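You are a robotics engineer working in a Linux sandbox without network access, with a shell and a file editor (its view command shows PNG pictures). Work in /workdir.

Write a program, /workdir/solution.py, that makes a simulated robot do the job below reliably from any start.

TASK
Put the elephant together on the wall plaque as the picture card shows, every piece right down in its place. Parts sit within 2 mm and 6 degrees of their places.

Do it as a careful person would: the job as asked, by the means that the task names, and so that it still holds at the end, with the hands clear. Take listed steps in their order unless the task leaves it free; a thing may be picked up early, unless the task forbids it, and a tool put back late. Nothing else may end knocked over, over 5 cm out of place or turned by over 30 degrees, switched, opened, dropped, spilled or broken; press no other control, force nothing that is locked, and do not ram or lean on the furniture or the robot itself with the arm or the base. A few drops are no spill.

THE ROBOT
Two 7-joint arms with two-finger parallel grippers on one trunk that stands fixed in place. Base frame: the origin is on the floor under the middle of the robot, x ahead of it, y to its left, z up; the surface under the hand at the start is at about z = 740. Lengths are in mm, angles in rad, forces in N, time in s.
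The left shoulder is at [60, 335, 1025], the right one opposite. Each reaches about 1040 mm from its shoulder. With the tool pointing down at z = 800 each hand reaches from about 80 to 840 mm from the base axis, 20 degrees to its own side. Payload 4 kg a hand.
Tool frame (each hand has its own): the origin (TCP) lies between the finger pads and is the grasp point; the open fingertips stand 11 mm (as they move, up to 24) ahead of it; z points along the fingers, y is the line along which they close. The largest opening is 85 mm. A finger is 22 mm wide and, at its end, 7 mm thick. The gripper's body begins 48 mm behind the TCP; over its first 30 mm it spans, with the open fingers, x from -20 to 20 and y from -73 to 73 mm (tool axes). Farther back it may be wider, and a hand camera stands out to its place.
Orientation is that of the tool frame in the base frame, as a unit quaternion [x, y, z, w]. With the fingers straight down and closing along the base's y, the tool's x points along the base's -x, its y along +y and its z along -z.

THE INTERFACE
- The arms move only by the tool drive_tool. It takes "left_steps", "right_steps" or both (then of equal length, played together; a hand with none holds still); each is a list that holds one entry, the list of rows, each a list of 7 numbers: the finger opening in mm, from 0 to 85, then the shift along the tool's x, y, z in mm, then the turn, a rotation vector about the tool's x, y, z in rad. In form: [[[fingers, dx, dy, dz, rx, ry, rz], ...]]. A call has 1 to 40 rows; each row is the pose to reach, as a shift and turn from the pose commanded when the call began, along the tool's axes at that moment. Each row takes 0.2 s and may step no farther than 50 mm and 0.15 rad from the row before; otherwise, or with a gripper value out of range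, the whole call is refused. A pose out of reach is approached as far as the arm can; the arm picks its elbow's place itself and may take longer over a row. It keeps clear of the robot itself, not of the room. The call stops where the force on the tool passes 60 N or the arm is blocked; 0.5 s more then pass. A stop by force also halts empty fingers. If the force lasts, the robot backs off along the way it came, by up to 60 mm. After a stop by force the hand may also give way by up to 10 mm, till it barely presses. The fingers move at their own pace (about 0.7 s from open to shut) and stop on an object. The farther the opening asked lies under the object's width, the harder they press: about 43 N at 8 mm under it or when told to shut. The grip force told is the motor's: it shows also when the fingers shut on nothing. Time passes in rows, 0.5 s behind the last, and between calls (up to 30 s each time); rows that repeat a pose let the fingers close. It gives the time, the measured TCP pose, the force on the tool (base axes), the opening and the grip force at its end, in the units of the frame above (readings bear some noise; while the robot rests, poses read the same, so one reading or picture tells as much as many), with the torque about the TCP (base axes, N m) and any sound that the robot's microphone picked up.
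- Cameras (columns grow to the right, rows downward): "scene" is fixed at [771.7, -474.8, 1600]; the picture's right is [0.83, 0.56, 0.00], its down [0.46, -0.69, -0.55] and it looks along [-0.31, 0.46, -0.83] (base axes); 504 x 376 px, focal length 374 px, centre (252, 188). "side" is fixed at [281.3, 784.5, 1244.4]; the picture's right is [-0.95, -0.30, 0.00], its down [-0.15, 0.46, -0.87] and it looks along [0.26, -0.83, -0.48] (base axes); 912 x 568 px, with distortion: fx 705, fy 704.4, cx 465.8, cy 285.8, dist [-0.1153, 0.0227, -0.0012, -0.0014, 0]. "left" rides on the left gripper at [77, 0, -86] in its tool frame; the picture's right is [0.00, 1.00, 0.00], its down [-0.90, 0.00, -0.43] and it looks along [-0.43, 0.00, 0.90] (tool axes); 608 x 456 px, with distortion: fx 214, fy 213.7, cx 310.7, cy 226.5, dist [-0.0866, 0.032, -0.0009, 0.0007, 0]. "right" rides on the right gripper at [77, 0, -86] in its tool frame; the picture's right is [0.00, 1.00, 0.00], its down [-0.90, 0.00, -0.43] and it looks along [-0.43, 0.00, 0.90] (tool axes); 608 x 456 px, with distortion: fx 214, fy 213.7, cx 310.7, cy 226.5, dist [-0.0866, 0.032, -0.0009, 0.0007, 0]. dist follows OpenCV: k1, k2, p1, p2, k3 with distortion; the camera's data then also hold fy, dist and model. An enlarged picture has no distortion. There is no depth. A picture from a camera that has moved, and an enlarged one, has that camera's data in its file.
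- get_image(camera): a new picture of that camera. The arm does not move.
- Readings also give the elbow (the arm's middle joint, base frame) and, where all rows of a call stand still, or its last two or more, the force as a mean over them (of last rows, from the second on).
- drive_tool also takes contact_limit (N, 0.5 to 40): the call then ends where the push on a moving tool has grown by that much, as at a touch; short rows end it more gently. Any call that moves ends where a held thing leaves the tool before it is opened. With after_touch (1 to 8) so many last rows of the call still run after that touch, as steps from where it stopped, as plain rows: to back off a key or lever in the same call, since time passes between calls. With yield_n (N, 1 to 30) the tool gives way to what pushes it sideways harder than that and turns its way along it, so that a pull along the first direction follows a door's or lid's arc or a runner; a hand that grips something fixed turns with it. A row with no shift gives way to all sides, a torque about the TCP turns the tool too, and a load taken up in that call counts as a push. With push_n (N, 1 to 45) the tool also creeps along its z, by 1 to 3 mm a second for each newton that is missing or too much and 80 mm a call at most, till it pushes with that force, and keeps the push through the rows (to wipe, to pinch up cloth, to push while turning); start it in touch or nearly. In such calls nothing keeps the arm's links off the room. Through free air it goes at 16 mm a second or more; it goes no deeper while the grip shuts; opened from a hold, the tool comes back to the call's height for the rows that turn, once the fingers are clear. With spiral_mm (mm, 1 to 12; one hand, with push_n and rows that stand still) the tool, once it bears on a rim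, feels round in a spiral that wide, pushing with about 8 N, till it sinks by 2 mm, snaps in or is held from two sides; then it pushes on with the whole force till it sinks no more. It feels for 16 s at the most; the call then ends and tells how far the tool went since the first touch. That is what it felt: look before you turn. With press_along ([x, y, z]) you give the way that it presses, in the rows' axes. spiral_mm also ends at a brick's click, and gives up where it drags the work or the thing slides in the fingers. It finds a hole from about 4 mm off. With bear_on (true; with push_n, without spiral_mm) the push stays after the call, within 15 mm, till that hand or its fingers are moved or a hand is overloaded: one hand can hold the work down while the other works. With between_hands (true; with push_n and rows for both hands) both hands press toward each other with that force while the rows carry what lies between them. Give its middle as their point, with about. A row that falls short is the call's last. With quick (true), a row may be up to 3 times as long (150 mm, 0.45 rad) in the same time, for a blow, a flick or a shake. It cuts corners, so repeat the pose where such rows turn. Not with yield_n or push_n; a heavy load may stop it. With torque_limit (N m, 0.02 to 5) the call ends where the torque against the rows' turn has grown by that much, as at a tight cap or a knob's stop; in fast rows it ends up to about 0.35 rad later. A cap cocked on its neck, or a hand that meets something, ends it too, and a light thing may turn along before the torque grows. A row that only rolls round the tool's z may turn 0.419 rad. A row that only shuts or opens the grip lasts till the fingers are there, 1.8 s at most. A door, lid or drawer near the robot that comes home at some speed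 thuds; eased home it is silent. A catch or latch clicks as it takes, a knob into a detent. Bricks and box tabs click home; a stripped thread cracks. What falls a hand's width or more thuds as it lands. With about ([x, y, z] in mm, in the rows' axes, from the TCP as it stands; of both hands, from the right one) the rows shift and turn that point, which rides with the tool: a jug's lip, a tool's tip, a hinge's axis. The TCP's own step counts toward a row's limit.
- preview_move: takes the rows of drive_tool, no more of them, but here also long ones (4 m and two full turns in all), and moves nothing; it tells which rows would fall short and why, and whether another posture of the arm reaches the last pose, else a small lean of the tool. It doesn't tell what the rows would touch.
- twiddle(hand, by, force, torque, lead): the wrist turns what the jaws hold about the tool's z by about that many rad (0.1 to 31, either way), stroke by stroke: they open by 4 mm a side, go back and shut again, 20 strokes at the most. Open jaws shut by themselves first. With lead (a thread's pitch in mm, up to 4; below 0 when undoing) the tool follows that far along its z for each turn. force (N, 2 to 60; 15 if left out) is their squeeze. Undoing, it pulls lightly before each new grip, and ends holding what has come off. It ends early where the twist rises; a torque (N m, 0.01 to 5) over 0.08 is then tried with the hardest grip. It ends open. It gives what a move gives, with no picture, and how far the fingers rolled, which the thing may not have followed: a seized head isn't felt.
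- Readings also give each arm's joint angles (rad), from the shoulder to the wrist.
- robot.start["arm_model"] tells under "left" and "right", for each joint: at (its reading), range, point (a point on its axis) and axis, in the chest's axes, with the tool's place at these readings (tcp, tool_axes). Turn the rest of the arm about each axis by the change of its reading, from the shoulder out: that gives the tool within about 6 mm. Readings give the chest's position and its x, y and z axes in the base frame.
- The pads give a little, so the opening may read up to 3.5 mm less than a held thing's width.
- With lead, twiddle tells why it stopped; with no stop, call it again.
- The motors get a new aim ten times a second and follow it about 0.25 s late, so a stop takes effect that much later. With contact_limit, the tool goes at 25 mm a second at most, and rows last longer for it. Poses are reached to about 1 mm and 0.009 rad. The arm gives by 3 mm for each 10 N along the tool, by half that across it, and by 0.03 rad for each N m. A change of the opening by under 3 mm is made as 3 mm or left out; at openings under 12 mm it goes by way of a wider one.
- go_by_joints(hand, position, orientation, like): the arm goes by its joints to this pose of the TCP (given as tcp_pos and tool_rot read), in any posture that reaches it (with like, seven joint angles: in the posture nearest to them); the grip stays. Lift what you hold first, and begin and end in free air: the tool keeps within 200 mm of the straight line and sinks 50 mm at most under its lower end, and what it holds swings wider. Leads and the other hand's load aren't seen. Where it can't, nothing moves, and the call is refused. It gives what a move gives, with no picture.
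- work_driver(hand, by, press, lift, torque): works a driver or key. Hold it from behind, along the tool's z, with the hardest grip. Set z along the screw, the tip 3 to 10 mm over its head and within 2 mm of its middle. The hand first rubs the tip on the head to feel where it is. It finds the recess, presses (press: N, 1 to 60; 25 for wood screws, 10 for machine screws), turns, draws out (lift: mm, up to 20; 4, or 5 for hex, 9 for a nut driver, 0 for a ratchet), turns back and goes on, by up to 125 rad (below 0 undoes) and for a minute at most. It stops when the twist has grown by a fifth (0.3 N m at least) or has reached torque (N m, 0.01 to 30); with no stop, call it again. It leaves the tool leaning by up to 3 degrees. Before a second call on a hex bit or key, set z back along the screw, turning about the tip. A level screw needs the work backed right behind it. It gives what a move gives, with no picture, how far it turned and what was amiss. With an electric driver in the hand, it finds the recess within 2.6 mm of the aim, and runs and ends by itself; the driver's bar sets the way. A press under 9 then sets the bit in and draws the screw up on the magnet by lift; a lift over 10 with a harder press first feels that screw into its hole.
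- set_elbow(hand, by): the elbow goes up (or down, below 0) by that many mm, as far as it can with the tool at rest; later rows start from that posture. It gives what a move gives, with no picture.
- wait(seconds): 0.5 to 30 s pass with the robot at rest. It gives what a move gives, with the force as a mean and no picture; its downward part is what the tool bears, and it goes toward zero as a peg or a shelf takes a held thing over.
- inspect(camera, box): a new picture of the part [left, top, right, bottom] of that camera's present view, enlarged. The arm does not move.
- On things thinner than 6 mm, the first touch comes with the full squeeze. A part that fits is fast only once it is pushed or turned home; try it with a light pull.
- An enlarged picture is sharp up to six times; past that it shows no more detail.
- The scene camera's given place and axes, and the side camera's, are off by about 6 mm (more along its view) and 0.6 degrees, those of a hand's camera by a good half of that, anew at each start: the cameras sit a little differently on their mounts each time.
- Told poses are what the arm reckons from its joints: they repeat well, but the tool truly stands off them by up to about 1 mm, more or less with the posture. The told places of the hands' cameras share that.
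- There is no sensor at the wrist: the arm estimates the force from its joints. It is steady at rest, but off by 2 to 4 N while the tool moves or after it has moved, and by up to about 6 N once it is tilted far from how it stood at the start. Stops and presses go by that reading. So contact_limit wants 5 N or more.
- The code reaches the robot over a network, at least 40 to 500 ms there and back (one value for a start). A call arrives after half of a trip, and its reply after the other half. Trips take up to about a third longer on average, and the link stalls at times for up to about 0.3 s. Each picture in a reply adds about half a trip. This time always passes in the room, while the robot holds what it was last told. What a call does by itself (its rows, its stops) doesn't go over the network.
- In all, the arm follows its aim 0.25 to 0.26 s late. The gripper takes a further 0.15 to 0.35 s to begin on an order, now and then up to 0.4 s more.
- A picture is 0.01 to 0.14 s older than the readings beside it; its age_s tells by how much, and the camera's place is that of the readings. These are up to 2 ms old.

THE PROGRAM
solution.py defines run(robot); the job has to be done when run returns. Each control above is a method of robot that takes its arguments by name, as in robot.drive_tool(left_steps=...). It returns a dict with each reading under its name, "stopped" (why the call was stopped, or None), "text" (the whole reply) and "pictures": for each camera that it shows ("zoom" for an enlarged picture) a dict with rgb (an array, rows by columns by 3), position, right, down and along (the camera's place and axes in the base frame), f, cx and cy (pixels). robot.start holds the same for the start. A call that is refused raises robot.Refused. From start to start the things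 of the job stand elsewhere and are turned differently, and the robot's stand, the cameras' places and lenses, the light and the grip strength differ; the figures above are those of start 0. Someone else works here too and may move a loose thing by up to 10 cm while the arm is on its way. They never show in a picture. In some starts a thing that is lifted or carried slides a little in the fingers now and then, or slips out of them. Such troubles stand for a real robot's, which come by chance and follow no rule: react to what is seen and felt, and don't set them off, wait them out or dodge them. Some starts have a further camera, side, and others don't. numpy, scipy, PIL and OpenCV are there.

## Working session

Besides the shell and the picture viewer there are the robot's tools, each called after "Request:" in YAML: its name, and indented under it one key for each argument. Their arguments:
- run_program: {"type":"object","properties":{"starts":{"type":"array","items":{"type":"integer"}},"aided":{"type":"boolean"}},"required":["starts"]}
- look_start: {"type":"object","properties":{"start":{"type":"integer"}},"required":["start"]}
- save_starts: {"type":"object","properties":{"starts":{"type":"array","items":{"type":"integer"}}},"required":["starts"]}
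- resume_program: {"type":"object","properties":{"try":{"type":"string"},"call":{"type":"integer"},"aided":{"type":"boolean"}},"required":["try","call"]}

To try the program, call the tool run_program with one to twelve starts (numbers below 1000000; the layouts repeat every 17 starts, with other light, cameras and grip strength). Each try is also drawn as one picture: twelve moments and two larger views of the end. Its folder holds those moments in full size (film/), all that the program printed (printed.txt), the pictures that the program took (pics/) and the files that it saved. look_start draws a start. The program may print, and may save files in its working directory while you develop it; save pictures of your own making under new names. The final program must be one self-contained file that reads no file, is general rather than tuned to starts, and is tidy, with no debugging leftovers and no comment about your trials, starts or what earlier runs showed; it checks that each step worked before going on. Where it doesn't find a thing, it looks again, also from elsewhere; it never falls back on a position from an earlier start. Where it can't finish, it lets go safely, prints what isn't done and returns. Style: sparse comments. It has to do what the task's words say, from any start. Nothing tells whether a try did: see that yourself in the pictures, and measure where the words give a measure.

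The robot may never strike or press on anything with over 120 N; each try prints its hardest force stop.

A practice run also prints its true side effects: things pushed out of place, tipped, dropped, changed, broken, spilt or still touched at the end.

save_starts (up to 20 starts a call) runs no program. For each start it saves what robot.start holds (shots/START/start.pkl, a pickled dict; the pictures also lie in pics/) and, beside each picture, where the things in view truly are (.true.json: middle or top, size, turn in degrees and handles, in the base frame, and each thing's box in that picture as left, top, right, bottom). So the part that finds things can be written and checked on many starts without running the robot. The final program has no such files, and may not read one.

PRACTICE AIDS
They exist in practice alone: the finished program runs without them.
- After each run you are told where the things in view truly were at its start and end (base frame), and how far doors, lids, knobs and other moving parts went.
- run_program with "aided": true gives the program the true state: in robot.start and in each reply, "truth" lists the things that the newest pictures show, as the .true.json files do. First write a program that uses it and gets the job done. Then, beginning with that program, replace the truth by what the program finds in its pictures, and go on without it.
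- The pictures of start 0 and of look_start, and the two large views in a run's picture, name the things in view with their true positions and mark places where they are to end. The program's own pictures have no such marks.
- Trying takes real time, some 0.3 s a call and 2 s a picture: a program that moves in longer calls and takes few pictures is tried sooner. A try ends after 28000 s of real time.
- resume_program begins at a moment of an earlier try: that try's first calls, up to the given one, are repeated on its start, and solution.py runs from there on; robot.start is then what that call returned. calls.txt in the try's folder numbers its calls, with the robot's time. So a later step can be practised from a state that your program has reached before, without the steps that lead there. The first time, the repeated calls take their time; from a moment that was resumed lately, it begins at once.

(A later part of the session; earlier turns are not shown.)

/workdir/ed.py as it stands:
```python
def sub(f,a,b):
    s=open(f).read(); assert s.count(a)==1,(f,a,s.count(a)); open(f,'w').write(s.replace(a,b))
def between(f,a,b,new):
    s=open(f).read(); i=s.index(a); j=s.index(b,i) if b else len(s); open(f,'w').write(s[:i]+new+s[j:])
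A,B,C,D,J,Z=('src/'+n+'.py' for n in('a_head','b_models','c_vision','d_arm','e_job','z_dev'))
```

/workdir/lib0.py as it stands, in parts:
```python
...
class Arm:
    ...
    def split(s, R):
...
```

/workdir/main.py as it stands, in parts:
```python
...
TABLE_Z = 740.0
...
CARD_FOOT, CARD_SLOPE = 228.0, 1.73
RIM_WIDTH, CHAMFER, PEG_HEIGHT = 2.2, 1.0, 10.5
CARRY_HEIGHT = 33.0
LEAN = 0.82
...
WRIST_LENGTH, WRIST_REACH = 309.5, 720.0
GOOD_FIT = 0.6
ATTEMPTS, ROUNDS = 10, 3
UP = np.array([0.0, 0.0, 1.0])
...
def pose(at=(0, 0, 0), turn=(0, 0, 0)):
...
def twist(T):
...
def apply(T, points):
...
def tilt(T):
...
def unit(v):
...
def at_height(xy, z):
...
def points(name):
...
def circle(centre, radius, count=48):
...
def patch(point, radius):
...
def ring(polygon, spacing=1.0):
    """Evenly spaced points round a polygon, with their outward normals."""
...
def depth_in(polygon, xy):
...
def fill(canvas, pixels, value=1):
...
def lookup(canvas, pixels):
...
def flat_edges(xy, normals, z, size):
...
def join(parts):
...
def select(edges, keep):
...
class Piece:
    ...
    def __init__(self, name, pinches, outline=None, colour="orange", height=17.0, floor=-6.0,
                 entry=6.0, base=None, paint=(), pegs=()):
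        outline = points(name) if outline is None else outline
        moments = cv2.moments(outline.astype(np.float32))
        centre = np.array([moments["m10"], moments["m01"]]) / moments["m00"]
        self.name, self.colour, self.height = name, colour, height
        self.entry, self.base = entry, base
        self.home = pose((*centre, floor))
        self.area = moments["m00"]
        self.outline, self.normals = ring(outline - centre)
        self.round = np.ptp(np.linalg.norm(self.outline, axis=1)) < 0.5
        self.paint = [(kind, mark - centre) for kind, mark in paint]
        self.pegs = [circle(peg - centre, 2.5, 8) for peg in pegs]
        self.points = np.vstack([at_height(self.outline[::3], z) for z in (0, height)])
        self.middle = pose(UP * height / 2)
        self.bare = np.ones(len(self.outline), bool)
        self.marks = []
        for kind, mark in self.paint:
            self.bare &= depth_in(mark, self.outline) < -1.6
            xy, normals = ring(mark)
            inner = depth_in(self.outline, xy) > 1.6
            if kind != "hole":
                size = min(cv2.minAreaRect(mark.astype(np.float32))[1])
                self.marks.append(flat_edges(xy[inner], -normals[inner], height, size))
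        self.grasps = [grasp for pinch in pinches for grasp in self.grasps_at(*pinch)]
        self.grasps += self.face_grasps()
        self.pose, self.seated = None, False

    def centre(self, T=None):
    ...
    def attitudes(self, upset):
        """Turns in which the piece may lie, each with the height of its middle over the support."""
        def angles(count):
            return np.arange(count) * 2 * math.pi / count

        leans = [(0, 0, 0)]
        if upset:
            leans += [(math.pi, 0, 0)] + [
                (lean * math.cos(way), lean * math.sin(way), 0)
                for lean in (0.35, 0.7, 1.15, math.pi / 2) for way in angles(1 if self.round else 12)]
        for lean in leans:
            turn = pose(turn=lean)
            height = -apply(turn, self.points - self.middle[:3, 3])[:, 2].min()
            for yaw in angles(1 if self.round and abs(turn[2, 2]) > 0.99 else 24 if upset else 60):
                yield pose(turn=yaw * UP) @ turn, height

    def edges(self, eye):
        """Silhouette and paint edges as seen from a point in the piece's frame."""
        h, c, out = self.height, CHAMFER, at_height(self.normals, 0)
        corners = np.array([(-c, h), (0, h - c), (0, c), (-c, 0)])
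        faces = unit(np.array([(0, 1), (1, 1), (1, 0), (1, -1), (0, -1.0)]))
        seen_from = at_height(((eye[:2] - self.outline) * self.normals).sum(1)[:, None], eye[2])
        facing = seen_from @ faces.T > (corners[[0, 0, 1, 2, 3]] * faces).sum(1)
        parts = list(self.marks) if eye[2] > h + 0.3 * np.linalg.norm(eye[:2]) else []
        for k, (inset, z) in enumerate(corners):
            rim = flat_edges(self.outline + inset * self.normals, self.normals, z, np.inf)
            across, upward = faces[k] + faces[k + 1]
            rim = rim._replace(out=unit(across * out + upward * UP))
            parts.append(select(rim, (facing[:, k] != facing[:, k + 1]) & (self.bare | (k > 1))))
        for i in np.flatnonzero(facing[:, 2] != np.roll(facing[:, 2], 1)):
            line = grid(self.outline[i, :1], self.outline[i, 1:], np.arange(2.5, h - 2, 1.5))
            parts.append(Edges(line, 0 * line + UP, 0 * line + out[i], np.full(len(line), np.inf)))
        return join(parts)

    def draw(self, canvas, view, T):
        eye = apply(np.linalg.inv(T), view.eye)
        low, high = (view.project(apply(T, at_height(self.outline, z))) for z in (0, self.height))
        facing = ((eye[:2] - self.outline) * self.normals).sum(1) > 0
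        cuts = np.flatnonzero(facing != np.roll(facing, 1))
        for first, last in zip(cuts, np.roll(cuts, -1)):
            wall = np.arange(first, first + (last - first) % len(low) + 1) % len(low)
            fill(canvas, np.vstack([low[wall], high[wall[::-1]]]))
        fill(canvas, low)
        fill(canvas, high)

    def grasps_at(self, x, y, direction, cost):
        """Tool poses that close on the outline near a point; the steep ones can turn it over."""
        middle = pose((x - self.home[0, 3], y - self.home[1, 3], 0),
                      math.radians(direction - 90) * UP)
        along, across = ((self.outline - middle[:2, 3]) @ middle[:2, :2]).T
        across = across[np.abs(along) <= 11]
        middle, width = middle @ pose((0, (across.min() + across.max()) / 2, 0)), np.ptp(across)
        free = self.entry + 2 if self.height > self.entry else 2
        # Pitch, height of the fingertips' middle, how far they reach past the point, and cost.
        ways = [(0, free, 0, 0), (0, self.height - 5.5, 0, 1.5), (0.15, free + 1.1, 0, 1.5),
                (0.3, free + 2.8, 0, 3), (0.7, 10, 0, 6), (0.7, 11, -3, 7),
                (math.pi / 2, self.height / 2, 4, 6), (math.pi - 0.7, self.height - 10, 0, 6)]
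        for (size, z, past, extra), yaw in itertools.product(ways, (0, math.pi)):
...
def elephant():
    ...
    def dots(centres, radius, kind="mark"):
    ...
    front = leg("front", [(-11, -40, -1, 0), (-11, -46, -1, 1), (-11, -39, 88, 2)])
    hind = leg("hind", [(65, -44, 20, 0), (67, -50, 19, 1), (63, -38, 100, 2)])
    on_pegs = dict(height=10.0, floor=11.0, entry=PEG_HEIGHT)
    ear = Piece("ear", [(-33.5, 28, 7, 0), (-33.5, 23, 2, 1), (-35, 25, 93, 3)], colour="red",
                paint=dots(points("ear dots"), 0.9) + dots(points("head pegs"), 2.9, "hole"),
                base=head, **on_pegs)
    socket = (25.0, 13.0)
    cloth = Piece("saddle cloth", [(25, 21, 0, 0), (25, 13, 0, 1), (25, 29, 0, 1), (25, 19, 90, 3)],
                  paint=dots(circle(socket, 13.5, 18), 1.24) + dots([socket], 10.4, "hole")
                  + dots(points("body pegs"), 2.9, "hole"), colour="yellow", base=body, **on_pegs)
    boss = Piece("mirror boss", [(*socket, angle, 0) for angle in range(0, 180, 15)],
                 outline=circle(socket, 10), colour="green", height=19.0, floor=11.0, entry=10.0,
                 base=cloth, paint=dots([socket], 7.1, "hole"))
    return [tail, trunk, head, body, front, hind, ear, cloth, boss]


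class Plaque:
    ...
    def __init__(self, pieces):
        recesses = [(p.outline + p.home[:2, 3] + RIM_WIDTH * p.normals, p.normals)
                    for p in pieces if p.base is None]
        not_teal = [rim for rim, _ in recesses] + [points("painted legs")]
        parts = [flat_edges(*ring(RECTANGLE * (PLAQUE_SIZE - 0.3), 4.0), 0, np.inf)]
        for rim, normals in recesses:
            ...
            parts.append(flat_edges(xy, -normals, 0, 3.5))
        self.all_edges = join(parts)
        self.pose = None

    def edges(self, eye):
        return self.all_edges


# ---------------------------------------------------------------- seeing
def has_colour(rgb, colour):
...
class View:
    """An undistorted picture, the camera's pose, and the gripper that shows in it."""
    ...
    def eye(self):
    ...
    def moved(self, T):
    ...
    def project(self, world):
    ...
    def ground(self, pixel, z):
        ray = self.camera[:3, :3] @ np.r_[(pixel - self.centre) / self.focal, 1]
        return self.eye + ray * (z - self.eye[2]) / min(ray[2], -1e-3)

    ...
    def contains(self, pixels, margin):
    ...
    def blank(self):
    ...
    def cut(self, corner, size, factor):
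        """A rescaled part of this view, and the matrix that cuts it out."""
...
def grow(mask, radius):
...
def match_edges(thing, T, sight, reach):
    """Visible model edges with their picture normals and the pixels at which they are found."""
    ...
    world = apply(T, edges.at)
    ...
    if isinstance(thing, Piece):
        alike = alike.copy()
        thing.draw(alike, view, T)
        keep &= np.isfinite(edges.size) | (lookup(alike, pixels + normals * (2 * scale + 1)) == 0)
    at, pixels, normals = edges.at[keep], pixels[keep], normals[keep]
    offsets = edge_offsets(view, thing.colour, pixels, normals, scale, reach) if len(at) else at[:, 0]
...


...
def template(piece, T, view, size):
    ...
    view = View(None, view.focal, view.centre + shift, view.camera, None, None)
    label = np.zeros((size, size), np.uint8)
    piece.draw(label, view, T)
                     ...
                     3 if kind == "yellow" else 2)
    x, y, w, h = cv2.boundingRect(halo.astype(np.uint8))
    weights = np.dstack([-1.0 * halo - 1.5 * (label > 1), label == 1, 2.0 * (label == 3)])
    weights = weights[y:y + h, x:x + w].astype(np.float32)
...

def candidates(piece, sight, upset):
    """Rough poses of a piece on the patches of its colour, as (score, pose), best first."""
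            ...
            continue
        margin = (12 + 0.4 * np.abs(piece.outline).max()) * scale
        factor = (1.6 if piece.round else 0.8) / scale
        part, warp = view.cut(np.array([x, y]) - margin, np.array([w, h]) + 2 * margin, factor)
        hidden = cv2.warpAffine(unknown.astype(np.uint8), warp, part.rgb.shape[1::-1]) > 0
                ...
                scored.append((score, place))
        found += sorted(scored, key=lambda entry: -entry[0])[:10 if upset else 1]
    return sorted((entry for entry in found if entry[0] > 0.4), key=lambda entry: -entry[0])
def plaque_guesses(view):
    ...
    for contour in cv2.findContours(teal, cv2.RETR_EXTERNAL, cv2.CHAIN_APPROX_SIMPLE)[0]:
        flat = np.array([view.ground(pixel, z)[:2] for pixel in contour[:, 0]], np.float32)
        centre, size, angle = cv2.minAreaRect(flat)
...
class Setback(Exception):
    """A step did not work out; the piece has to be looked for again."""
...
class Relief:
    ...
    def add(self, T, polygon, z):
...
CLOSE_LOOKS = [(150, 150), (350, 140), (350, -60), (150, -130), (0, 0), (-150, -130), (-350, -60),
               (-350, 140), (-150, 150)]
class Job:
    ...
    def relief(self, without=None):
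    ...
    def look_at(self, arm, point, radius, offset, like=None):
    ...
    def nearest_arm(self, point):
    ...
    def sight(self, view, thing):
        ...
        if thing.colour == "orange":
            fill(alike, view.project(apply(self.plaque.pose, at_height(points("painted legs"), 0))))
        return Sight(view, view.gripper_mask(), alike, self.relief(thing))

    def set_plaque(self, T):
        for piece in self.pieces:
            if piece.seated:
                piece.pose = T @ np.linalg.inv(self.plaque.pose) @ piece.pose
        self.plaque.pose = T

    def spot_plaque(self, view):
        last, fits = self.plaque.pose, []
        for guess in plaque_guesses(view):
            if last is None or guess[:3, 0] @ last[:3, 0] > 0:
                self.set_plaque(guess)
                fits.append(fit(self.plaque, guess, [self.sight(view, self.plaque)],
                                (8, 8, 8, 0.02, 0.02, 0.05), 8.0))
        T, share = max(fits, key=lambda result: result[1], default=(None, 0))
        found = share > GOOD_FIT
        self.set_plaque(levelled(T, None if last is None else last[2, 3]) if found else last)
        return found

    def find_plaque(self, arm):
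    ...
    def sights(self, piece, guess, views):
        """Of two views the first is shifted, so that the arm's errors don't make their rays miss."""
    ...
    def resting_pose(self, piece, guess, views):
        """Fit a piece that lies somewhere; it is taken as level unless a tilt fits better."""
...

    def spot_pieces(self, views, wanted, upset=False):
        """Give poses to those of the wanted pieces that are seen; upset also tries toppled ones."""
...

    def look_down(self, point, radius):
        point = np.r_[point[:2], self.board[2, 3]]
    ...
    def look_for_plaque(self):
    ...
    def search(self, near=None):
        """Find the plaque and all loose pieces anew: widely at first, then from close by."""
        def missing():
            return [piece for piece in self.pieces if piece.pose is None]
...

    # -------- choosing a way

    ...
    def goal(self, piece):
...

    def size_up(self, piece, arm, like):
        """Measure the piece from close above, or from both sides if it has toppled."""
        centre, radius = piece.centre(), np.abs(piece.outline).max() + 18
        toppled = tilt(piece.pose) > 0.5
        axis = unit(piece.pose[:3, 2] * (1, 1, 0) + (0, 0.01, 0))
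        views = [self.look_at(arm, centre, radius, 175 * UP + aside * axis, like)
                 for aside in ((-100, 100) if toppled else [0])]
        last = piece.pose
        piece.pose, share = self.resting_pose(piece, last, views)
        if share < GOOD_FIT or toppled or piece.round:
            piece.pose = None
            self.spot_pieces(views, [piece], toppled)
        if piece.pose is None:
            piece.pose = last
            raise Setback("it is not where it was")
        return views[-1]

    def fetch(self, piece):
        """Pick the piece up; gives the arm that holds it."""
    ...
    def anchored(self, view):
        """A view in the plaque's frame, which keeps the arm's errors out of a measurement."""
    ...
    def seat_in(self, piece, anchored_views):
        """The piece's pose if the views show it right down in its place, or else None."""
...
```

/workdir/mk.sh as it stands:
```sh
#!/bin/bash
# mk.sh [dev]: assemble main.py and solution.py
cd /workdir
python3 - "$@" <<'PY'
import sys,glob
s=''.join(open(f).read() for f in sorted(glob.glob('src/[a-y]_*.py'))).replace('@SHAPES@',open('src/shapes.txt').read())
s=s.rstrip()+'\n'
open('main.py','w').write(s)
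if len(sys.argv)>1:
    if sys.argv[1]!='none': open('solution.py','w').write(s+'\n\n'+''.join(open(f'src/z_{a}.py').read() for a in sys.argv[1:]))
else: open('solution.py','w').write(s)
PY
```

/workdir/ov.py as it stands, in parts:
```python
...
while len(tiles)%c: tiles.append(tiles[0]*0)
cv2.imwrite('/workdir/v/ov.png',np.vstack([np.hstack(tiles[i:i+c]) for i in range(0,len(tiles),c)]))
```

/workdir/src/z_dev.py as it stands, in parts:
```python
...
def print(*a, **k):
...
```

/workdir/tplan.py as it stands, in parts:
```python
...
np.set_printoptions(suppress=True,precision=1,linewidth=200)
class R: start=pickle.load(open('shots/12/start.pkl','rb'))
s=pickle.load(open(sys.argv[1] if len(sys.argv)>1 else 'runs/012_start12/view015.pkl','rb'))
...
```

```bash
cd /workdir; cp -r src src_bak2; cat > off.py <<'E'
import sys,pickle,time,re,glob
exec(open('main.py').read())
np.set_printoptions(suppress=True,precision=1,linewidth=200)
class R: start=pickle.load(open('shots/12/start.pkl','rb'))
JOB=Job(R)
def load(d,n):
    s=pickle.load(open(f'{d}/view{int(n):03d}.pkl','rb')); rgb=cv2.GaussianBlur(cv2.imdecode(s['rgb'],1).astype(np.float32),(0,0),.7)
    return s,View(rgb,s['focal'],s['centre'],s['camera'],s['tool'],s['opening'])
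def job_at(d,n):
    s,v=load(d,n); job=JOB; job.board=s['board']; job.plaque.pose=s['plaque']
    for p in job.pieces: p.pose,p.seated=s['pieces'][p.name]
    return job,v
def piece(name): return next(p for p in JOB.pieces if p.name==name)
def fmt(T): return f"{T[:3,3]} y{math.degrees(math.atan2(T[1,0],T[0,0])):.0f} t{math.degrees(tilt(T)):.0f}"
def overlay(thing,T,sight,text=''):
    view=sight.view; im=view.rgb.clip(0,255).astype(np.uint8).copy()
    at,normals,found,scale=match_edges(thing,T,sight,1.0)
    px=view.project(apply(T,at)); e=((px-found)*normals).sum(1)
    for q,x in zip(px,e):
        col=(255,0,0) if np.isnan(x) else (0,255,0) if abs(x)<3*math.hypot(.3,.12*scale) else (0,0,255)
        cv2.circle(im,(int(q[0]*8),int(q[1]*8)),8,col,-1,cv2.LINE_AA,3)
    cv2.putText(im,text,(4,16),0,.55,(255,255,255),2); return cv2.resize(im,(608,456))[...,::-1]
def sheet(tiles,c=3):
    tiles=list(tiles)
    while len(tiles)%c: tiles.append(tiles[0]*0)
    cv2.imwrite('/workdir/v/ov.png',np.vstack([np.hstack(tiles[i:i+c]) for i in range(0,len(tiles),c)]))
E
cat > tseat.py <<'E'
exec(open('off.py').read())
import collections
_fit=fit; LAST=[]
def fit(*a,**k):
    r=_fit(*a,**k); LAST.append(r); return r
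S=collections.defaultdict(list)
for d in sys.argv[2:]:
    for l in open(d+'/log.txt'):
        m=re.match(r'   fit(\d+) seat_in (.*?) pics \[(\d+), (\d+)\] share (\S+)',l)
        if m and re.search(sys.argv[1],m.group(2)):
            job,_=job_at(d,m.group(4)); p=piece(m.group(2))
            if p.pose is None: continue
            vs=[job.anchored(load(d,m.group(k))[1]) for k in (3,4)]
            LAST.clear(); r=job.seat_in(p,vs); T,sh=LAST[2]; e=twist(np.linalg.inv(job.goal(p))@T)
            S[p.name].append(f"{float(m.group(5)):.2f}>{sh:.2f}({math.hypot(*e[:2]):.1f},{e[2]:.1f}){'' if r is not None else ' NO'}")
for k in S: print(k,*S[k])
E
cat > e5.py <<'E'
from ed import *
sub(B,'''        self.bare = np.ones(len(self.outline), bool)
        self.marks = []
        for kind, mark in self.paint:
            self.bare &= depth_in(mark, self.outline) < -1.6
''','''        self.marks = []
        for kind, mark in self.paint:
''')
sub(B,"(facing[:, k] != facing[:, k + 1]) & (self.bare | (k > 1))))","facing[:, k] != facing[:, k + 1]))")
sub(B,'''        fill(canvas, high)

''','''        fill(canvas, high)

    def labels(self, view, T, shape):
        """A picture of the piece: 1 for its own colour, 2 for yellow paint, 3 for other marks."""
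        canvas = np.zeros(shape, np.uint8)
        self.draw(canvas, view, T)
        if apply(np.linalg.inv(T), view.eye)[2] > self.height:
            for kind, mark in self.paint:
                if np.ptp(mark[:, 0]) > 4:
                    fill(canvas, view.project(apply(T, at_height(mark, self.height))),
                         2 if kind == "yellow" else 3)
        return canvas

''')
sub(B,'paint=dots([socket], 7.1, "hole"))','paint=dots([socket], 7.4))')
between(C,'    label = np.zeros((size, size), np.uint8)','    x, y, w, h = cv2.boundingRect','''    label = piece.labels(view, T, (size, size))
    halo = (grow(label, 3) > 0) & (label == 0)
''')
sub(C,'2.0 * (label == 3)','2.0 * (label == 2)')
between(C,'''        alike = alike.copy()''','    at, pixels, normals = edges','''        label = thing.labels(view, T, alike.shape)
        beyond = lookup(alike | label, pixels + normals * (2 * scale + 1))
        keep &= np.isfinite(edges.size) | (beyond == 0)
        keep &= lookup(label, pixels - normals * max(1.3 * scale, 3)) == 1
''')
E
python3 e5.py; ./mk.sh none; time python3 tseat.py "boss|ear|tail" runs/011_start{1,6,7,8,13} runs/012_start{11,12,15}
```

```text
tail 0.82>0.87(0.7,1.1) 0.99>0.99(0.6,0.5) 0.86>0.92(0.4,0.1) 0.87>0.97(0.1,0.7) 0.81>0.84(0.3,0.6) 0.93>0.94(0.7,0.6) 0.87>0.98(0.7,0.7) 0.91>0.99(0.2,0.7) 0.84>0.84(0.5,0.5) 0.93>0.98(0.9,0.7) 0.79>0.79(0.2,0.5) NO 0.94>0.95(0.2,0.7) 0.84>0.96(0.4,0.6) 0.82>0.94(0.1,0.8)
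ear 0.88>0.87(0.4,0.5) 0.66>0.63(0.5,0.4) 0.92>0.91(0.6,0.4) 0.52>0.51(0.4,0.8) NO 0.91>0.94(0.5,0.4) 0.84>0.85(0.4,0.5) 0.63>0.63(0.6,0.4) 0.92>0.90(0.6,0.4) 0.62>0.57(0.6,0.6) NO 0.85>0.85(0.2,0.6) 0.71>0.68(0.3,0.5) 0.94>0.93(0.6,0.4) 0.68>0.68(0.7,0.3) 0.96>0.96(0.1,0.3) 0.67>0.64(0.2,0.3) 0.94>0.94(0.4,0.3) 0.53>0.53(0.5,0.8) NO 0.89>0.89(0.5,0.7)
mirror boss 0.49>0.46(0.3,-0.3) NO 0.65>0.73(0.7,0.0) 0.71>0.88(0.2,-0.3) 0.40>0.42(0.1,-1.1) NO 0.71>0.58(0.6,0.0) NO 0.59>0.49(0.1,-0.2) NO 0.80>0.74(0.1,-0.3) 0.47>0.65(0.2,0.1) 0.82>0.82(0.1,-0.4) 0.61>0.45(0.5,-0.4) NO 0.29>0.52(0.9,-0.1) NO 0.72>0.63(0.5,-0.7) NO 0.61>0.64(0.4,-0.3) 0.66>0.67(0.5,-0.0) 0.73>0.48(0.3,-0.5) NO 0.56>0.52(0.3,-0.2) NO 0.67>0.67(0.2,-0.5) 0.55>0.52(0.5,-0.3) NO 0.50>0.66(0.5,-0.4) 0.59>0.68(0.3,-0.2) 0.57>0.50(0.5,-0.5) NO 0.57>0.65(0.5,-0.4) 0.54>0.67(0.6,-0.3) 0.70>0.42(0.1,-0.5) NO 0.42>0.52(0.1,-0.0) NO 0.69>0.73(0.0,-0.4) 0.54>0.47(0.5,-1.5) NO 0.64>0.55(0.6,-0.6) NO 0.13>0.39(0.7,-0.9) NO 0.71>0.66(0.5,-1.2)
real	0m12.269s
user	0m12.094s
sys	0m0.332s
```

```bash
cd /workdir; cat > t4.py <<'E'
exec(open('off.py').read())
tiles=[]
for d,ns in (('runs/011_start6',(102,103)),('runs/011_start7',(96,97)),('runs/011_start7',(100,101))):
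    job,_=job_at(d,ns[1]); p=piece('mirror boss')
    vs=[job.anchored(load(d,n)[1]) for n in ns]; vs=[v.moved(job.plaque.pose) for v in vs]
    goal=job.goal(p); ss=job.sights(p,goal,vs); T,sh=fit(p,goal,ss,(0.8,0.8,0.6,1e-4,1e-4,0.03),2.0)
    for s in ss:
        view=s.view; c=view.project(p.centre(T)); k=8
        M=np.array([[k,0,304-k*c[0]],[0,k,228-k*c[1]]]); im=cv2.warpAffine(view.rgb,M,(608,456),flags=cv2.INTER_CUBIC).clip(0,255).astype(np.uint8)
        at,normals,found,scale=match_edges(p,T,s,1.0); px=view.project(apply(T,at))
        for q,f in zip(px,found):
            a=tuple(int(v) for v in M@np.r_[q,1]); cv2.circle(im,a,2,(255,0,0) if np.isnan(f[0]) else (255,255,0),-1)
            if not np.isnan(f[0]): cv2.line(im,a,tuple(int(v) for v in M@np.r_[f,1]),(0,0,255))
        cv2.putText(im,f'{sh:.2f} {scale:.1f}',(4,16),0,.55,(255,255,255),2); tiles.append(im[...,::-1])
sheet(tiles)
E
python3 t4.py
```

```text
(no output)
```

View /workdir/v/ov.png

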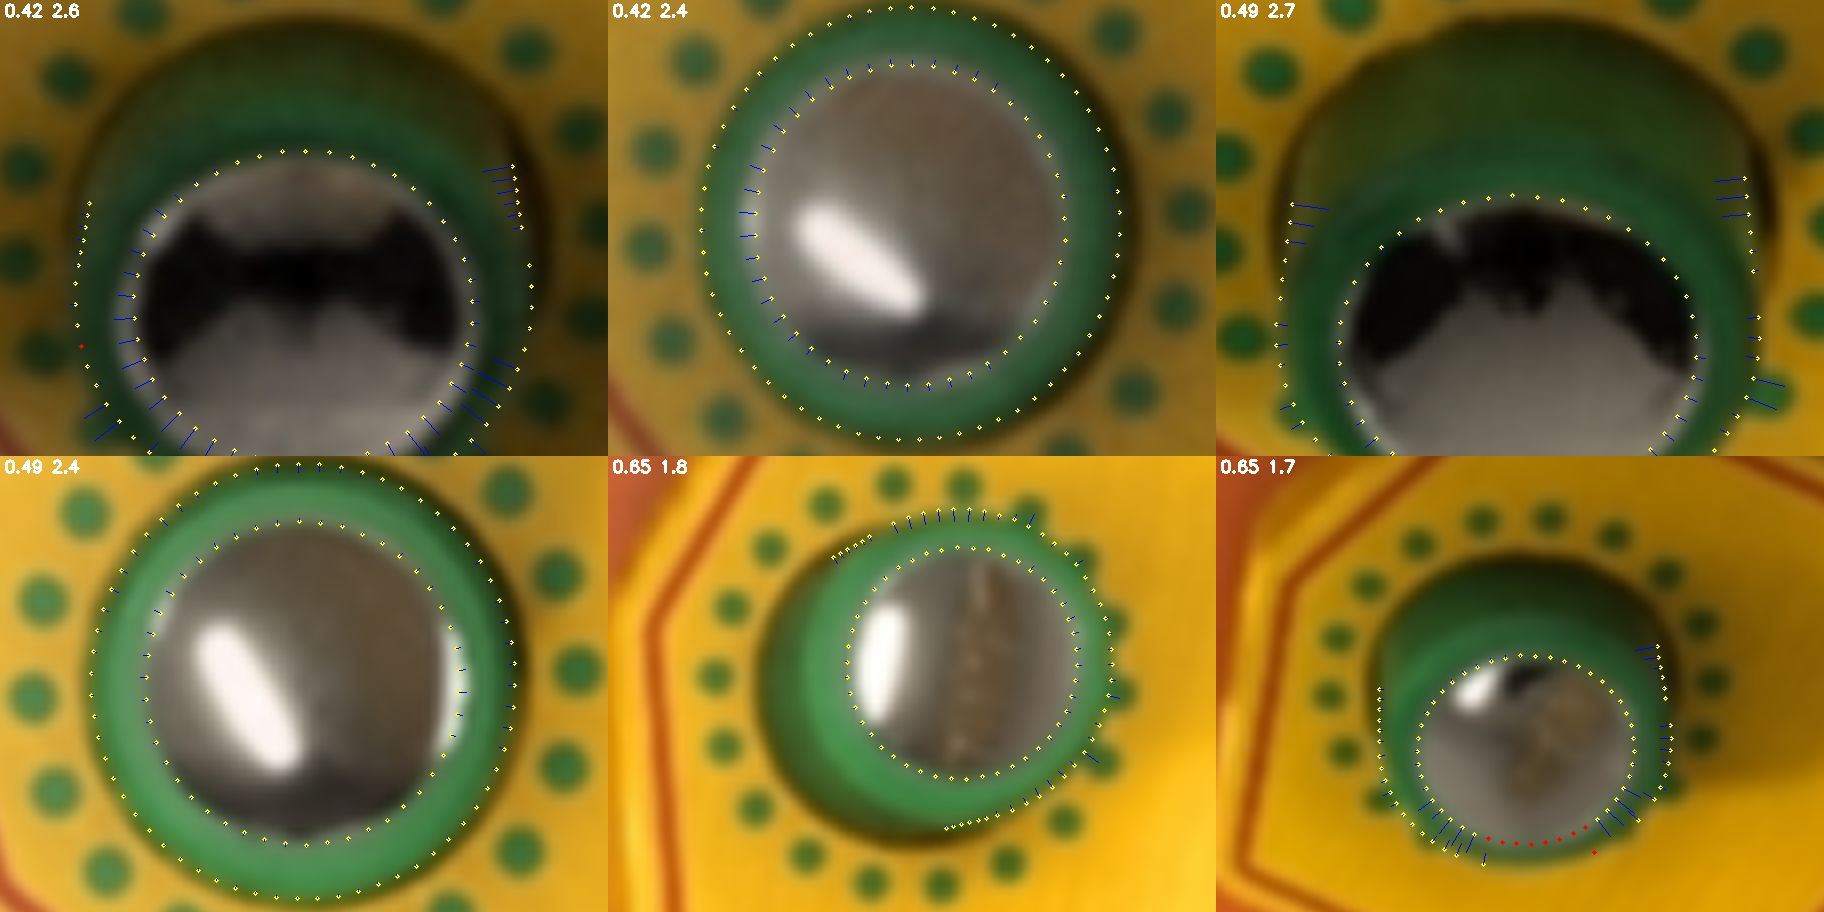

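```bash
cd /workdir; cat > t5.py <<'E'
exec(open('off.py').read())
cases=[]
for d in ['runs/011_start%d'%i for i in (1,6,7,13,15)]+['runs/012_start11','runs/012_start12']:
    for l in open(d+'/log.txt'):
        m=re.match(r'   fit(\d+) (\w+) mirror boss pics \[(\d+), (\d+)\] share (\S+) -> \[(.*?)\] yaw (\S+) tilt (\S+)',l)
        if m and m.group(8)=='0.0' and float(m.group(5))>.4:
            key=(d,m.group(3),m.group(4))
            if key not in [c[0] for c in cases]:
                job,_=job_at(d,m.group(4)); p=piece('mirror boss'); T=pose(np.array(m.group(6).split(),float))
                if p.pose is None: continue
                vs=[load(d,n)[1] for n in key[1:]]
                if m.group(2)=='seat_in':
                    vs=[job.anchored(v) for v in vs]; vs=[v.moved(job.plaque.pose) for v in vs]
                cases.append((key,m.group(2),T,job.sights(p,T,vs)))
print(len(cases))
p=piece('mirror boss')
for r in (7.4,7.6,7.8,8.0):
  for dz in (0,.5,1.0):
    xy,n=ring(circle((0,0),r,48)); p.marks=[flat_edges(xy,-n,19+dz,15)]; p.paint=[('mark',circle((0,0),r,24))]
    res={'seat_in':[],'resting_pose':[]}
    for key,kind,T,ss in cases:
        F,sh=fit(p,T,ss,(0.8,0.8,0.6,1e-4,1e-4,0.03),2.0); res[kind].append(sh)
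    print(r,dz,*[f'{k} n{len(v)} min {min(v):.2f} mean {np.mean(v):.2f}' for k,v in res.items()])
E
python3 t5.py
```

```text
33Traceback (most recent call last):
  File "/workdir/t5.py", line 23, in <module>
    print(r,dz,*[f'{k} n{len(v)} min {min(v):.2f} mean {np.mean(v):.2f}' for k,v in res.items()])
                                      ~~~^^^
ValueError: min() iterable argument is empty
```

```bash
cd /workdir; sed -i "s/m.group(8)=='0.0'/float(m.group(8))<.5/; s/res\[kind\]/res['seat_in' if T[2,3]>765 else 'resting_pose']/" t5.py; sed -i 's/for k,v in res.items()\]/for k,v in res.items() if v]/' t5.py; python3 t5.py
```

```text
34
7.4 0 seat_in n25 min 0.40 mean 0.64 resting_pose n9 min 0.76 mean 0.89
7.4 0.5 seat_in n25 min 0.46 mean 0.66 resting_pose n9 min 0.76 mean 0.89
7.4 1.0 seat_in n25 min 0.46 mean 0.65 resting_pose n9 min 0.66 mean 0.80
7.6 0 seat_in n25 min 0.46 mean 0.68 resting_pose n9 min 0.77 mean 0.90
7.6 0.5 seat_in n25 min 0.48 mean 0.69 resting_pose n9 min 0.76 mean 0.90
7.6 1.0 seat_in n25 min 0.51 mean 0.68 resting_pose n9 min 0.76 mean 0.87
7.8 0 seat_in n25 min 0.32 mean 0.64 resting_pose n9 min 0.72 mean 0.84
7.8 0.5 seat_in n25 min 0.39 mean 0.67 resting_pose n9 min 0.66 mean 0.84
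7.8 1.0 seat_in n25 min 0.50 mean 0.66 resting_pose n9 min 0.59 mean 0.74
8.0 0 seat_in n25 min 0.31 mean 0.53 resting_pose n9 min 0.51 mean 0.56
8.0 0.5 seat_in n25 min 0.46 mean 0.58 resting_pose n9 min 0.48 mean 0.55
8.0 1.0 seat_in n25 min 0.49 mean 0.61 resting_pose n9 min 0.52 mean 0.56
```

```bash
cd /workdir; cat > e6.py <<'E'
from ed import *
sub(B,'paint=dots([socket], 7.4))','paint=dots([socket], 7.6))')
sub(J,'''at_height(points("painted legs"), 0))))
''','''at_height(points("painted legs"), 0))))
        if thing.colour == "green" and thing.base.seated:
            for dot in circle((0, 0), DOT_RING, 18):
                fill(alike, view.project(apply(self.goal(thing), patch((*dot, thing.entry), 2.4))))
''')
sub(B,'circle(socket, 13.5, 18)','circle(socket, DOT_RING, 18)')
sub(A,'RIM_WIDTH, CHAMFER, PEG_HEIGHT = 2.2, 1.0, 10.5','RIM_WIDTH, CHAMFER, PEG_HEIGHT = 2.2, 1.0, 10.5\nDOT_RING = 13.5  # green dots round the socket of the boss')
E
python3 e6.py; ./mk.sh none; time python3 tseat.py "boss" runs/011_start{1,6,7,8,13} runs/012_start{11,12,15}; python3 t4.py
```

```text
mirror boss 0.49>0.54(0.4,0.1) NO 0.65>0.84(0.4,0.3) 0.71>1.00(0.2,-0.2) 0.40>0.48(0.2,-0.3) NO 0.71>0.70(0.5,0.3) 0.59>0.60(0.1,0.2) NO 0.80>0.79(0.1,0.0) 0.47>0.63(0.2,0.2) 0.82>0.91(0.1,-0.0) 0.61>0.41(0.6,-0.0) NO 0.29>0.58(0.6,0.1) NO 0.72>0.81(0.5,0.0) 0.61>0.70(0.3,0.1) 0.66>0.69(0.5,0.1) 0.73>0.50(0.4,0.2) NO 0.56>0.51(0.2,0.1) NO 0.67>0.95(0.3,-0.0) 0.55>0.68(0.3,-0.1) 0.50>0.73(0.3,0.3) 0.59>0.70(0.3,0.0) 0.57>0.50(0.6,0.0) NO 0.57>0.75(0.6,0.1) 0.54>0.74(0.6,-0.1) 0.70>0.49(0.1,0.0) NO 0.42>0.54(0.1,0.2) NO 0.69>0.78(0.1,-0.1) 0.54>0.45(0.8,-0.1) NO 0.64>0.63(0.6,0.0) 0.13>0.39(0.8,-0.2) NO 0.71>0.82(0.6,0.4)
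real	0m7.143s
user	0m7.050s
sys	0m0.292s
```

View /workdir/v/ov.png

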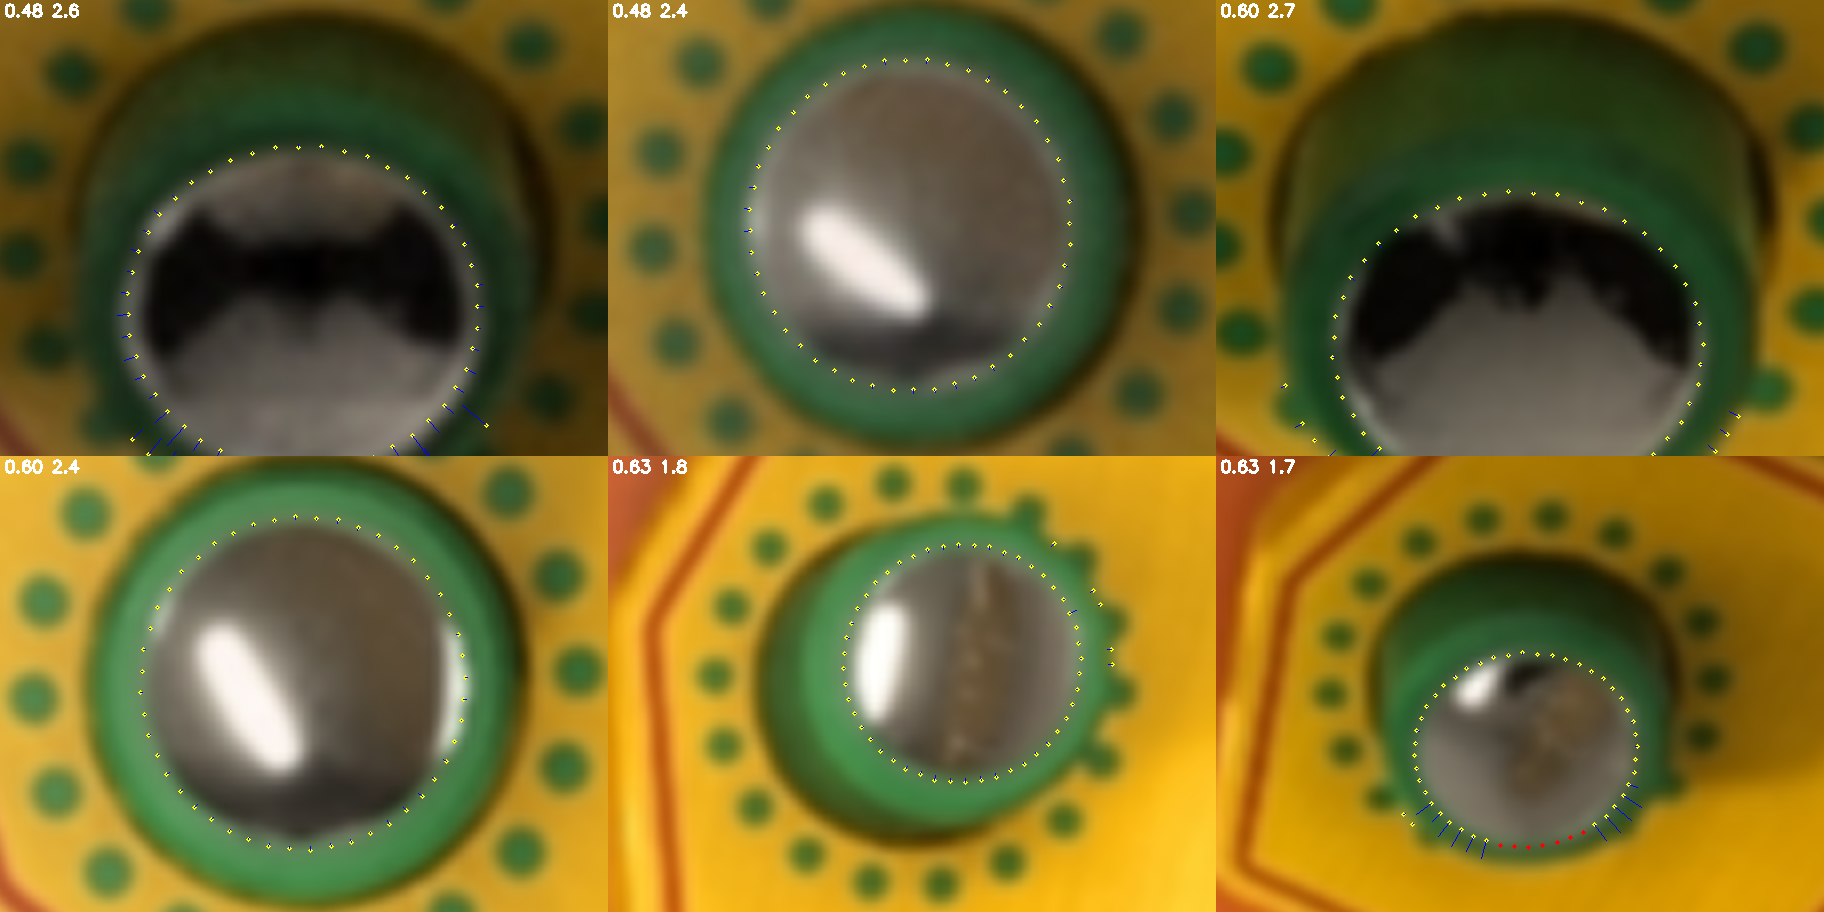

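```bash
cd /workdir; cat > e7.py <<'E'
from ed import *
sub(B,'''        return join(parts)

    def draw''','''        edges = join(parts)
        if self.round:
            behind_mirror = unit(edges.at[:, :2]) @ unit(eye - h * UP)[:2] < -0.12
            return select(edges, ~behind_mirror | (edges.at[:, 2] < h - c))
        return edges

    def draw''')
sub(B,'xy, normals = ring(mark)','xy, normals = ring(mark, 0.7 if self.round else 1.0)')
E
python3 e7.py; ./mk.sh none; time python3 tseat.py "boss" runs/011_start{1,6,7,8,13} runs/012_start{11,12,15}
```

```text
mirror boss 0.49>1.00(0.4,0.0) 0.65>1.00(0.4,0.5) 0.71>1.00(0.3,0.1) 0.40>0.98(0.2,-0.4) 0.71>0.95(0.4,0.4) 0.59>1.00(0.1,0.2) 0.80>1.00(0.1,0.1) 0.47>1.00(0.2,0.4) 0.82>0.97(0.1,0.0) 0.61>0.97(0.6,-0.0) 0.29>0.95(0.7,0.2) 0.72>1.00(0.5,-0.1) 0.61>1.00(0.3,0.1) 0.66>1.00(0.5,0.1) 0.73>1.00(0.4,0.2) 0.56>0.85(0.3,0.2) 0.67>0.93(0.3,0.1) 0.55>1.00(0.3,-0.3) 0.50>1.00(0.4,0.2) 0.59>0.97(0.3,0.2) 0.57>0.98(0.6,-0.0) 0.57>1.00(0.6,0.1) 0.54>1.00(0.6,0.1) 0.70>1.00(0.1,-0.0) 0.42>0.97(0.1,0.3) 0.69>1.00(0.0,-0.0) 0.54>0.90(0.8,-0.2) 0.64>1.00(0.6,0.0) 0.13>0.80(0.5,-0.2) 0.71>1.00(0.6,0.1)
real	0m4.552s
user	0m4.520s
sys	0m0.219s
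```

```bash
cd /workdir; cat > e8.py <<'E'
from ed import *
sub(B,'''                for lean in (0.35, 0.7, 1.15, math.pi / 2) for way in angles(1 if self.round else 12)]''','''                for lean in (0.35, 0.7, 1.15, math.pi / 2, 2.0)
                for way in angles(1 if self.round else 12)]''')
between(C,'def candidates(','        margin = (12','''def covered(sight):
    return (sight.gripper | grow(sight.alike, sight.view.focal / 150)) > 0


def patches(piece, sight):
    """Patches that might be the piece, as their border pixels and the height that they lie on."""
    view = sight.view
    own = (has_colour(view.rgb, piece.colour) & ~covered(sight)).astype(np.uint8)
    own = grow(cv2.morphologyEx(own, cv2.MORPH_OPEN, np.ones((2, 2), np.uint8)), view.focal / 150)
    for contour in cv2.findContours(own, cv2.RETR_EXTERNAL, cv2.CHAIN_APPROX_NONE)[0]:
        border = contour[:, 0]
        support = sight.relief.support(view.ground(border.mean(0), TABLE_Z + 25))
        if support is not None:
            scale = view.scale(view.ground(border.mean(0), support))
            if (cv2.contourArea(contour) > 0.3 * piece.area * scale ** 2
                    and np.ptp(border, 0).max() < 260 * scale):
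                yield border, support


def candidates(piece, sight, upset):
    """Rough poses of a piece on the patches of its colour, as (score, pose), best first."""
    view, unknown, found = sight.view, covered(sight), []
    for border, support in patches(piece, sight):
        middle = border.mean(0)
        scale = view.scale(view.ground(middle, support + piece.height / 2))
''')
sub(C,"view.cut(np.array([x, y]) - margin, np.array([w, h]) + 2 * margin, factor)","view.cut(border.min(0) - margin, np.ptp(border, 0) + 2 * margin, factor)")
sub(C,"[:10 if upset else 1]","[:14 if upset else 1]")
sub(C,'''        ray = self.camera[:3, :3] @ np.r_[(pixel - self.centre) / self.focal, 1]
        return self.eye + ray * (z - self.eye[2]) / min(ray[2], -1e-3)''','''        ray = (pixel - self.centre) / self.focal @ self.camera[:3, :2].T + self.camera[:3, 2]
        return self.eye + ray * (z - self.eye[2]) / np.minimum(ray[..., 2:], -1e-3)''')
sub(C,"flat = np.array([view.ground(pixel, z)[:2] for pixel in contour[:, 0]], np.float32)","flat = view.ground(contour[:, 0], z)[:, :2].astype(np.float32)")
sub(A,"GOOD_FIT = 0.6","GOOD_FIT, SURE_FIT = 0.6, 0.87")
between(J,'    def spot_pieces(','    def look_down(','''    def sightings(self, piece, views, upset):
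        """Poses in which the views show the piece, each with its merit."""
        view = views[-1]
        rough = candidates(piece, self.sight(view, piece), upset)[:14 if upset else 2]
        if rough and piece.pose is not None:
            rough.append((rough[0][0], piece.pose))
        for score, guess in rough:
            T, share = self.resting_pose(piece, guess, [view])
            if len(views) > 1 and share > GOOD_FIT - 0.1:
                T, share = self.resting_pose(piece, T, views)
            shown = view.contains(view.project(apply(T, piece.points)), 0).mean()
            if (share > GOOD_FIT + 0.1 and shown > 0.8
                    and np.linalg.norm(piece.centre(T) - piece.centre(guess)) < 20):
                yield share + score - 0.04 * tilt(T), piece, T

    def spot_pieces(self, views, wanted, upset=False):
        """Give poses to those of the wanted pieces that are seen; upset also tries toppled ones."""
        fits = [entry for piece in wanted
                for entry in self.sightings(piece, views, upset or piece.round)]
        view, taken, spotted = views[-1], views[-1].blank(), []
        for _, piece, T in sorted(fits, key=lambda entry: -entry[0]):
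            if piece not in spotted and not lookup(taken, view.project(piece.centre(T)[None])):
                piece.pose = T
                piece.draw(taken, view, T)
                spotted.append(piece)
        return spotted

    def missing(self):
        return [piece for piece in self.pieces if piece.pose is None]

    def look_round(self, arm, cloud, across=None, like=None):
        """Two views of some points from opposite sides, by default their long ones."""
        centre = cloud.mean(0)
        radius = np.linalg.norm(cloud - centre, axis=1).max() + 22
        if across is None:
            across = np.linalg.eigh(np.cov(cloud[:, :2].T))[1][:, 0]
        return [self.look_at(arm, centre, radius, np.r_[aside * unit(across), 175], like)
                for aside in (-100, 100)]

    def examine_strays(self, view, examined):
        """Look closely at patches that no known piece explains; a toppled one may lie there."""
        for piece in self.missing():
            for border, support in patches(piece, self.sight(view, piece)):
                cloud = view.ground(border, support + 10)
                centre = cloud.mean(0)
                if piece.pose is None and all(math.dist(centre, old) > 25 for old in examined):
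                    examined.append(centre)
                    with contextlib.suppress(Setback):
                        views = self.look_round(self.nearest_arm(centre), cloud)
                        self.spot_pieces(views, self.missing(), upset=True)

''')
between(J,'        def missing():','    # -------- choosing','''        for piece in self.pieces:
            if not piece.seated:
                piece.pose = None
        views, examined = [self.look_for_plaque()], []
        self.spot_pieces(views, self.missing())
        wide = [] if near is None else [(near, 120)]
        wide += [(apply(self.board, (x, 50, 0)), 190) for x in (-240, 240)]
        close = [[(apply(self.board, (x, y, 0)), 150)] for x, y in CLOSE_LOOKS]
        for looks in [wide, *close]:
            for point, radius in looks:
                if self.missing():
                    views.append(self.look_down(point, radius))
                    self.spot_pieces(views[-1:], self.missing())
            while views:
                self.examine_strays(views.pop(0), examined)

''')
between(J,'    def size_up(','    def fetch(','''    def size_up(self, piece, arm, like):
        """Measure the piece from close above, or from two sides if it may have toppled."""
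        if tilt(piece.pose) < 0.5:
            radius = np.abs(piece.outline).max() + 18
            top = self.look_at(arm, piece.centre(), radius, 175 * UP, like)
            T, share = self.resting_pose(piece, piece.pose, [top])
            if share > SURE_FIT:
                piece.pose = T
                return top
        face = piece.pose[:2, 2] if abs(piece.pose[2, 2]) < 0.7 else None
        views = self.look_round(arm, apply(piece.pose, piece.points), face, like)
        if piece not in self.spot_pieces(views, [piece, *self.missing()], upset=True):
            raise Setback("it is not where it was")
        return views[-1]

''')
E
python3 e8.py; ./mk.sh none; cat > t6.py <<'E'
exec(open('off.py').read())
# two-view recognition on saved size_up pairs
for d in sys.argv[1:]:
    seen=set()
    for l in open(d+'/log.txt'):
        m=re.match(r'   fit(\d+) resting_pose (.*?) pics \[(\d+), (\d+)\]',l)
        if m and m.groups()[1:] not in seen:
            seen.add(m.groups()[1:])
            s,v=load(d,m.group(4))
            if s['opening']<80 or s['pieces'][m.group(2)][0] is None or tilt(s['pieces'][m.group(2)][0])<.5: continue
            job,_=job_at(d,m.group(4)); p=piece(m.group(2)); was=p.pose; p.pose=None; t=time.process_time()
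            r=sorted(job.sightings(p,[load(d,m.group(3))[1],v],True),key=lambda e:-e[0])
            out=[]
            for e in r:
                if all(np.linalg.norm(twist(np.linalg.inv(o[2])@e[2])*[1,1,1,20,20,0 if p.round else 20])>5 for o in out): out.append(e)
            print(d[-7:],m.group(3),p.name,'was',fmt(was),'|',*[f'{e[0]:.2f} {fmt(e[2])};' for e in out[:3]],f'{time.process_time()-t:.0f}s',flush=True)
E
python3 t6.py runs/012_start{9,10,12} | head -50
```

```text
_start9 28 tail was [605.4 180.7 764. ] y-179 t57 | 1.83 [601.2 204.6 756.3] y160 t90; 4s
_start9 40 tail was [601.2 181.2 764.1] y-176 t56 | 1.84 [601.1 204.3 756.4] y160 t90; 4s
_start9 58 tail was [600.6 186.3 756.1] y-26 t81 | 1.79 [601.  204.1 756.2] y159 t90; 4s
_start9 175 hind leg was [623.3  17.9 766.7] y96 t44 | 4s
_start9 181 hind leg was [623.2  18.  767.5] y96 t44 | 1.67 [623.3  17.9 765.8] y94 t45; 4s
_start9 187 hind leg was [623.6  17.6 766.4] y95 t43 | 1.69 [623.2  17.7 766. ] y94 t45; 4s
_start9 193 hind leg was [623.9  17.8 766.2] y95 t43 | 1.67 [623.3  17.9 765.6] y94 t45; 4s
start10 105 mirror boss was [ 826.9 -265.6  762.4] y4 t94 | 0s
start10 120 mirror boss was [ 828.5 -264.9  765. ] y1 t87 | 0s
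start10 135 mirror boss was [ 838.8 -274.   768.4] y-91 t94 | 1.64 [ 837.5 -274.5  750.5] y-90 t90; 1.51 [ 827.4 -284.   751.4] y179 t90; 1.45 [ 827.7 -264.9  751.2] y-0 t90; 2s
start10 150 mirror boss was [ 828.6 -265.   764.7] y1 t87 | 0s
start10 165 mirror boss was [ 838.7 -273.8  768.7] y-91 t93 | 1.72 [ 837.4 -274.7  750.9] y-90 t90; 1.47 [ 827.5 -265.1  751.3] y-0 t89; 2s
start10 180 mirror boss was [ 828.8 -285.4  768.4] y-180 t91 | 0s
start12 39 tail was [661.1 133.4 746.6] y-127 t29 | 1.83 [664.  144.  757.2] y164 t90; 4s
start12 45 tail was [664.  146.5 751.8] y166 t90 | 2s
start12 63 tail was [660.8 132.9 747. ] y-126 t31 | 1.83 [664.1 143.7 756.8] y164 t90; 4s
start12 104 hind leg was [ 641.3 -199.5  763.6] y143 t180 | 1.72 [ 642.1 -197.6  765.3] y142 t180; 4s
start12 110 hind leg was [ 637.6 -185.1  768.3] y180 t106 | 1.72 [ 642.6 -197.5  765.4] y142 t180; 4s
start12 116 hind leg was [ 631.5 -184.4  770.1] y45 t90 | 1.69 [ 642.5 -197.5  765.4] y142 t180; 4s
start12 122 hind leg was [ 642.1 -197.5  765.6] y142 t180 | 1.73 [ 642.1 -197.5  765.4] y142 t180; 4s
start12 128 hind leg was [ 642.5 -197.7  765.6] y142 t180 | 1.73 [ 642.2 -197.3  765.3] y142 t180; 4s
start12 134 hind leg was [ 638.7 -183.4  771.9] y173 t111 | 1.64 [ 642.7 -197.5  765.2] y142 t180; 4s
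start12 140 hind leg was [ 642.3 -197.4  765.5] y142 t180 | 1.72 [ 641.9 -197.5  765.5] y142 t180; 4s
```

```bash
cd /workdir; python3 - <<'E'
import json,glob,cv2,numpy as np
for s in (0,1,2,3,4,5,6,7,8,9,10,11,12,13,14,15,16):
    f=glob.glob(f'shots/{s}/pics/*scene*.true.json')[0]; t=json.load(open(f))
    t=t if isinstance(t,list) else t.get('things',t)
    if s==0: print([ (x.get('name'),x.get('middle',x.get('top')),x.get('size')) for x in t if 'piece' not in x.get('name','')][:20])
ims=[cv2.imread(glob.glob(f'shots/{s}/pics/*scene.png')[0]) for s in (0,1,2,3,4,5,8,10,13)]
cv2.imwrite('v/ov.png',np.vstack([np.hstack(ims[i:i+3]) for i in (0,3,6)]))
E
```

```text
[('mirror boss', None, [20.0, 20.0, 19.0]), ('wall plaque', None, [250.0, 180.0, 12.0]), ('cream project board', None, [680.0, 330.0, 8.0])]
```

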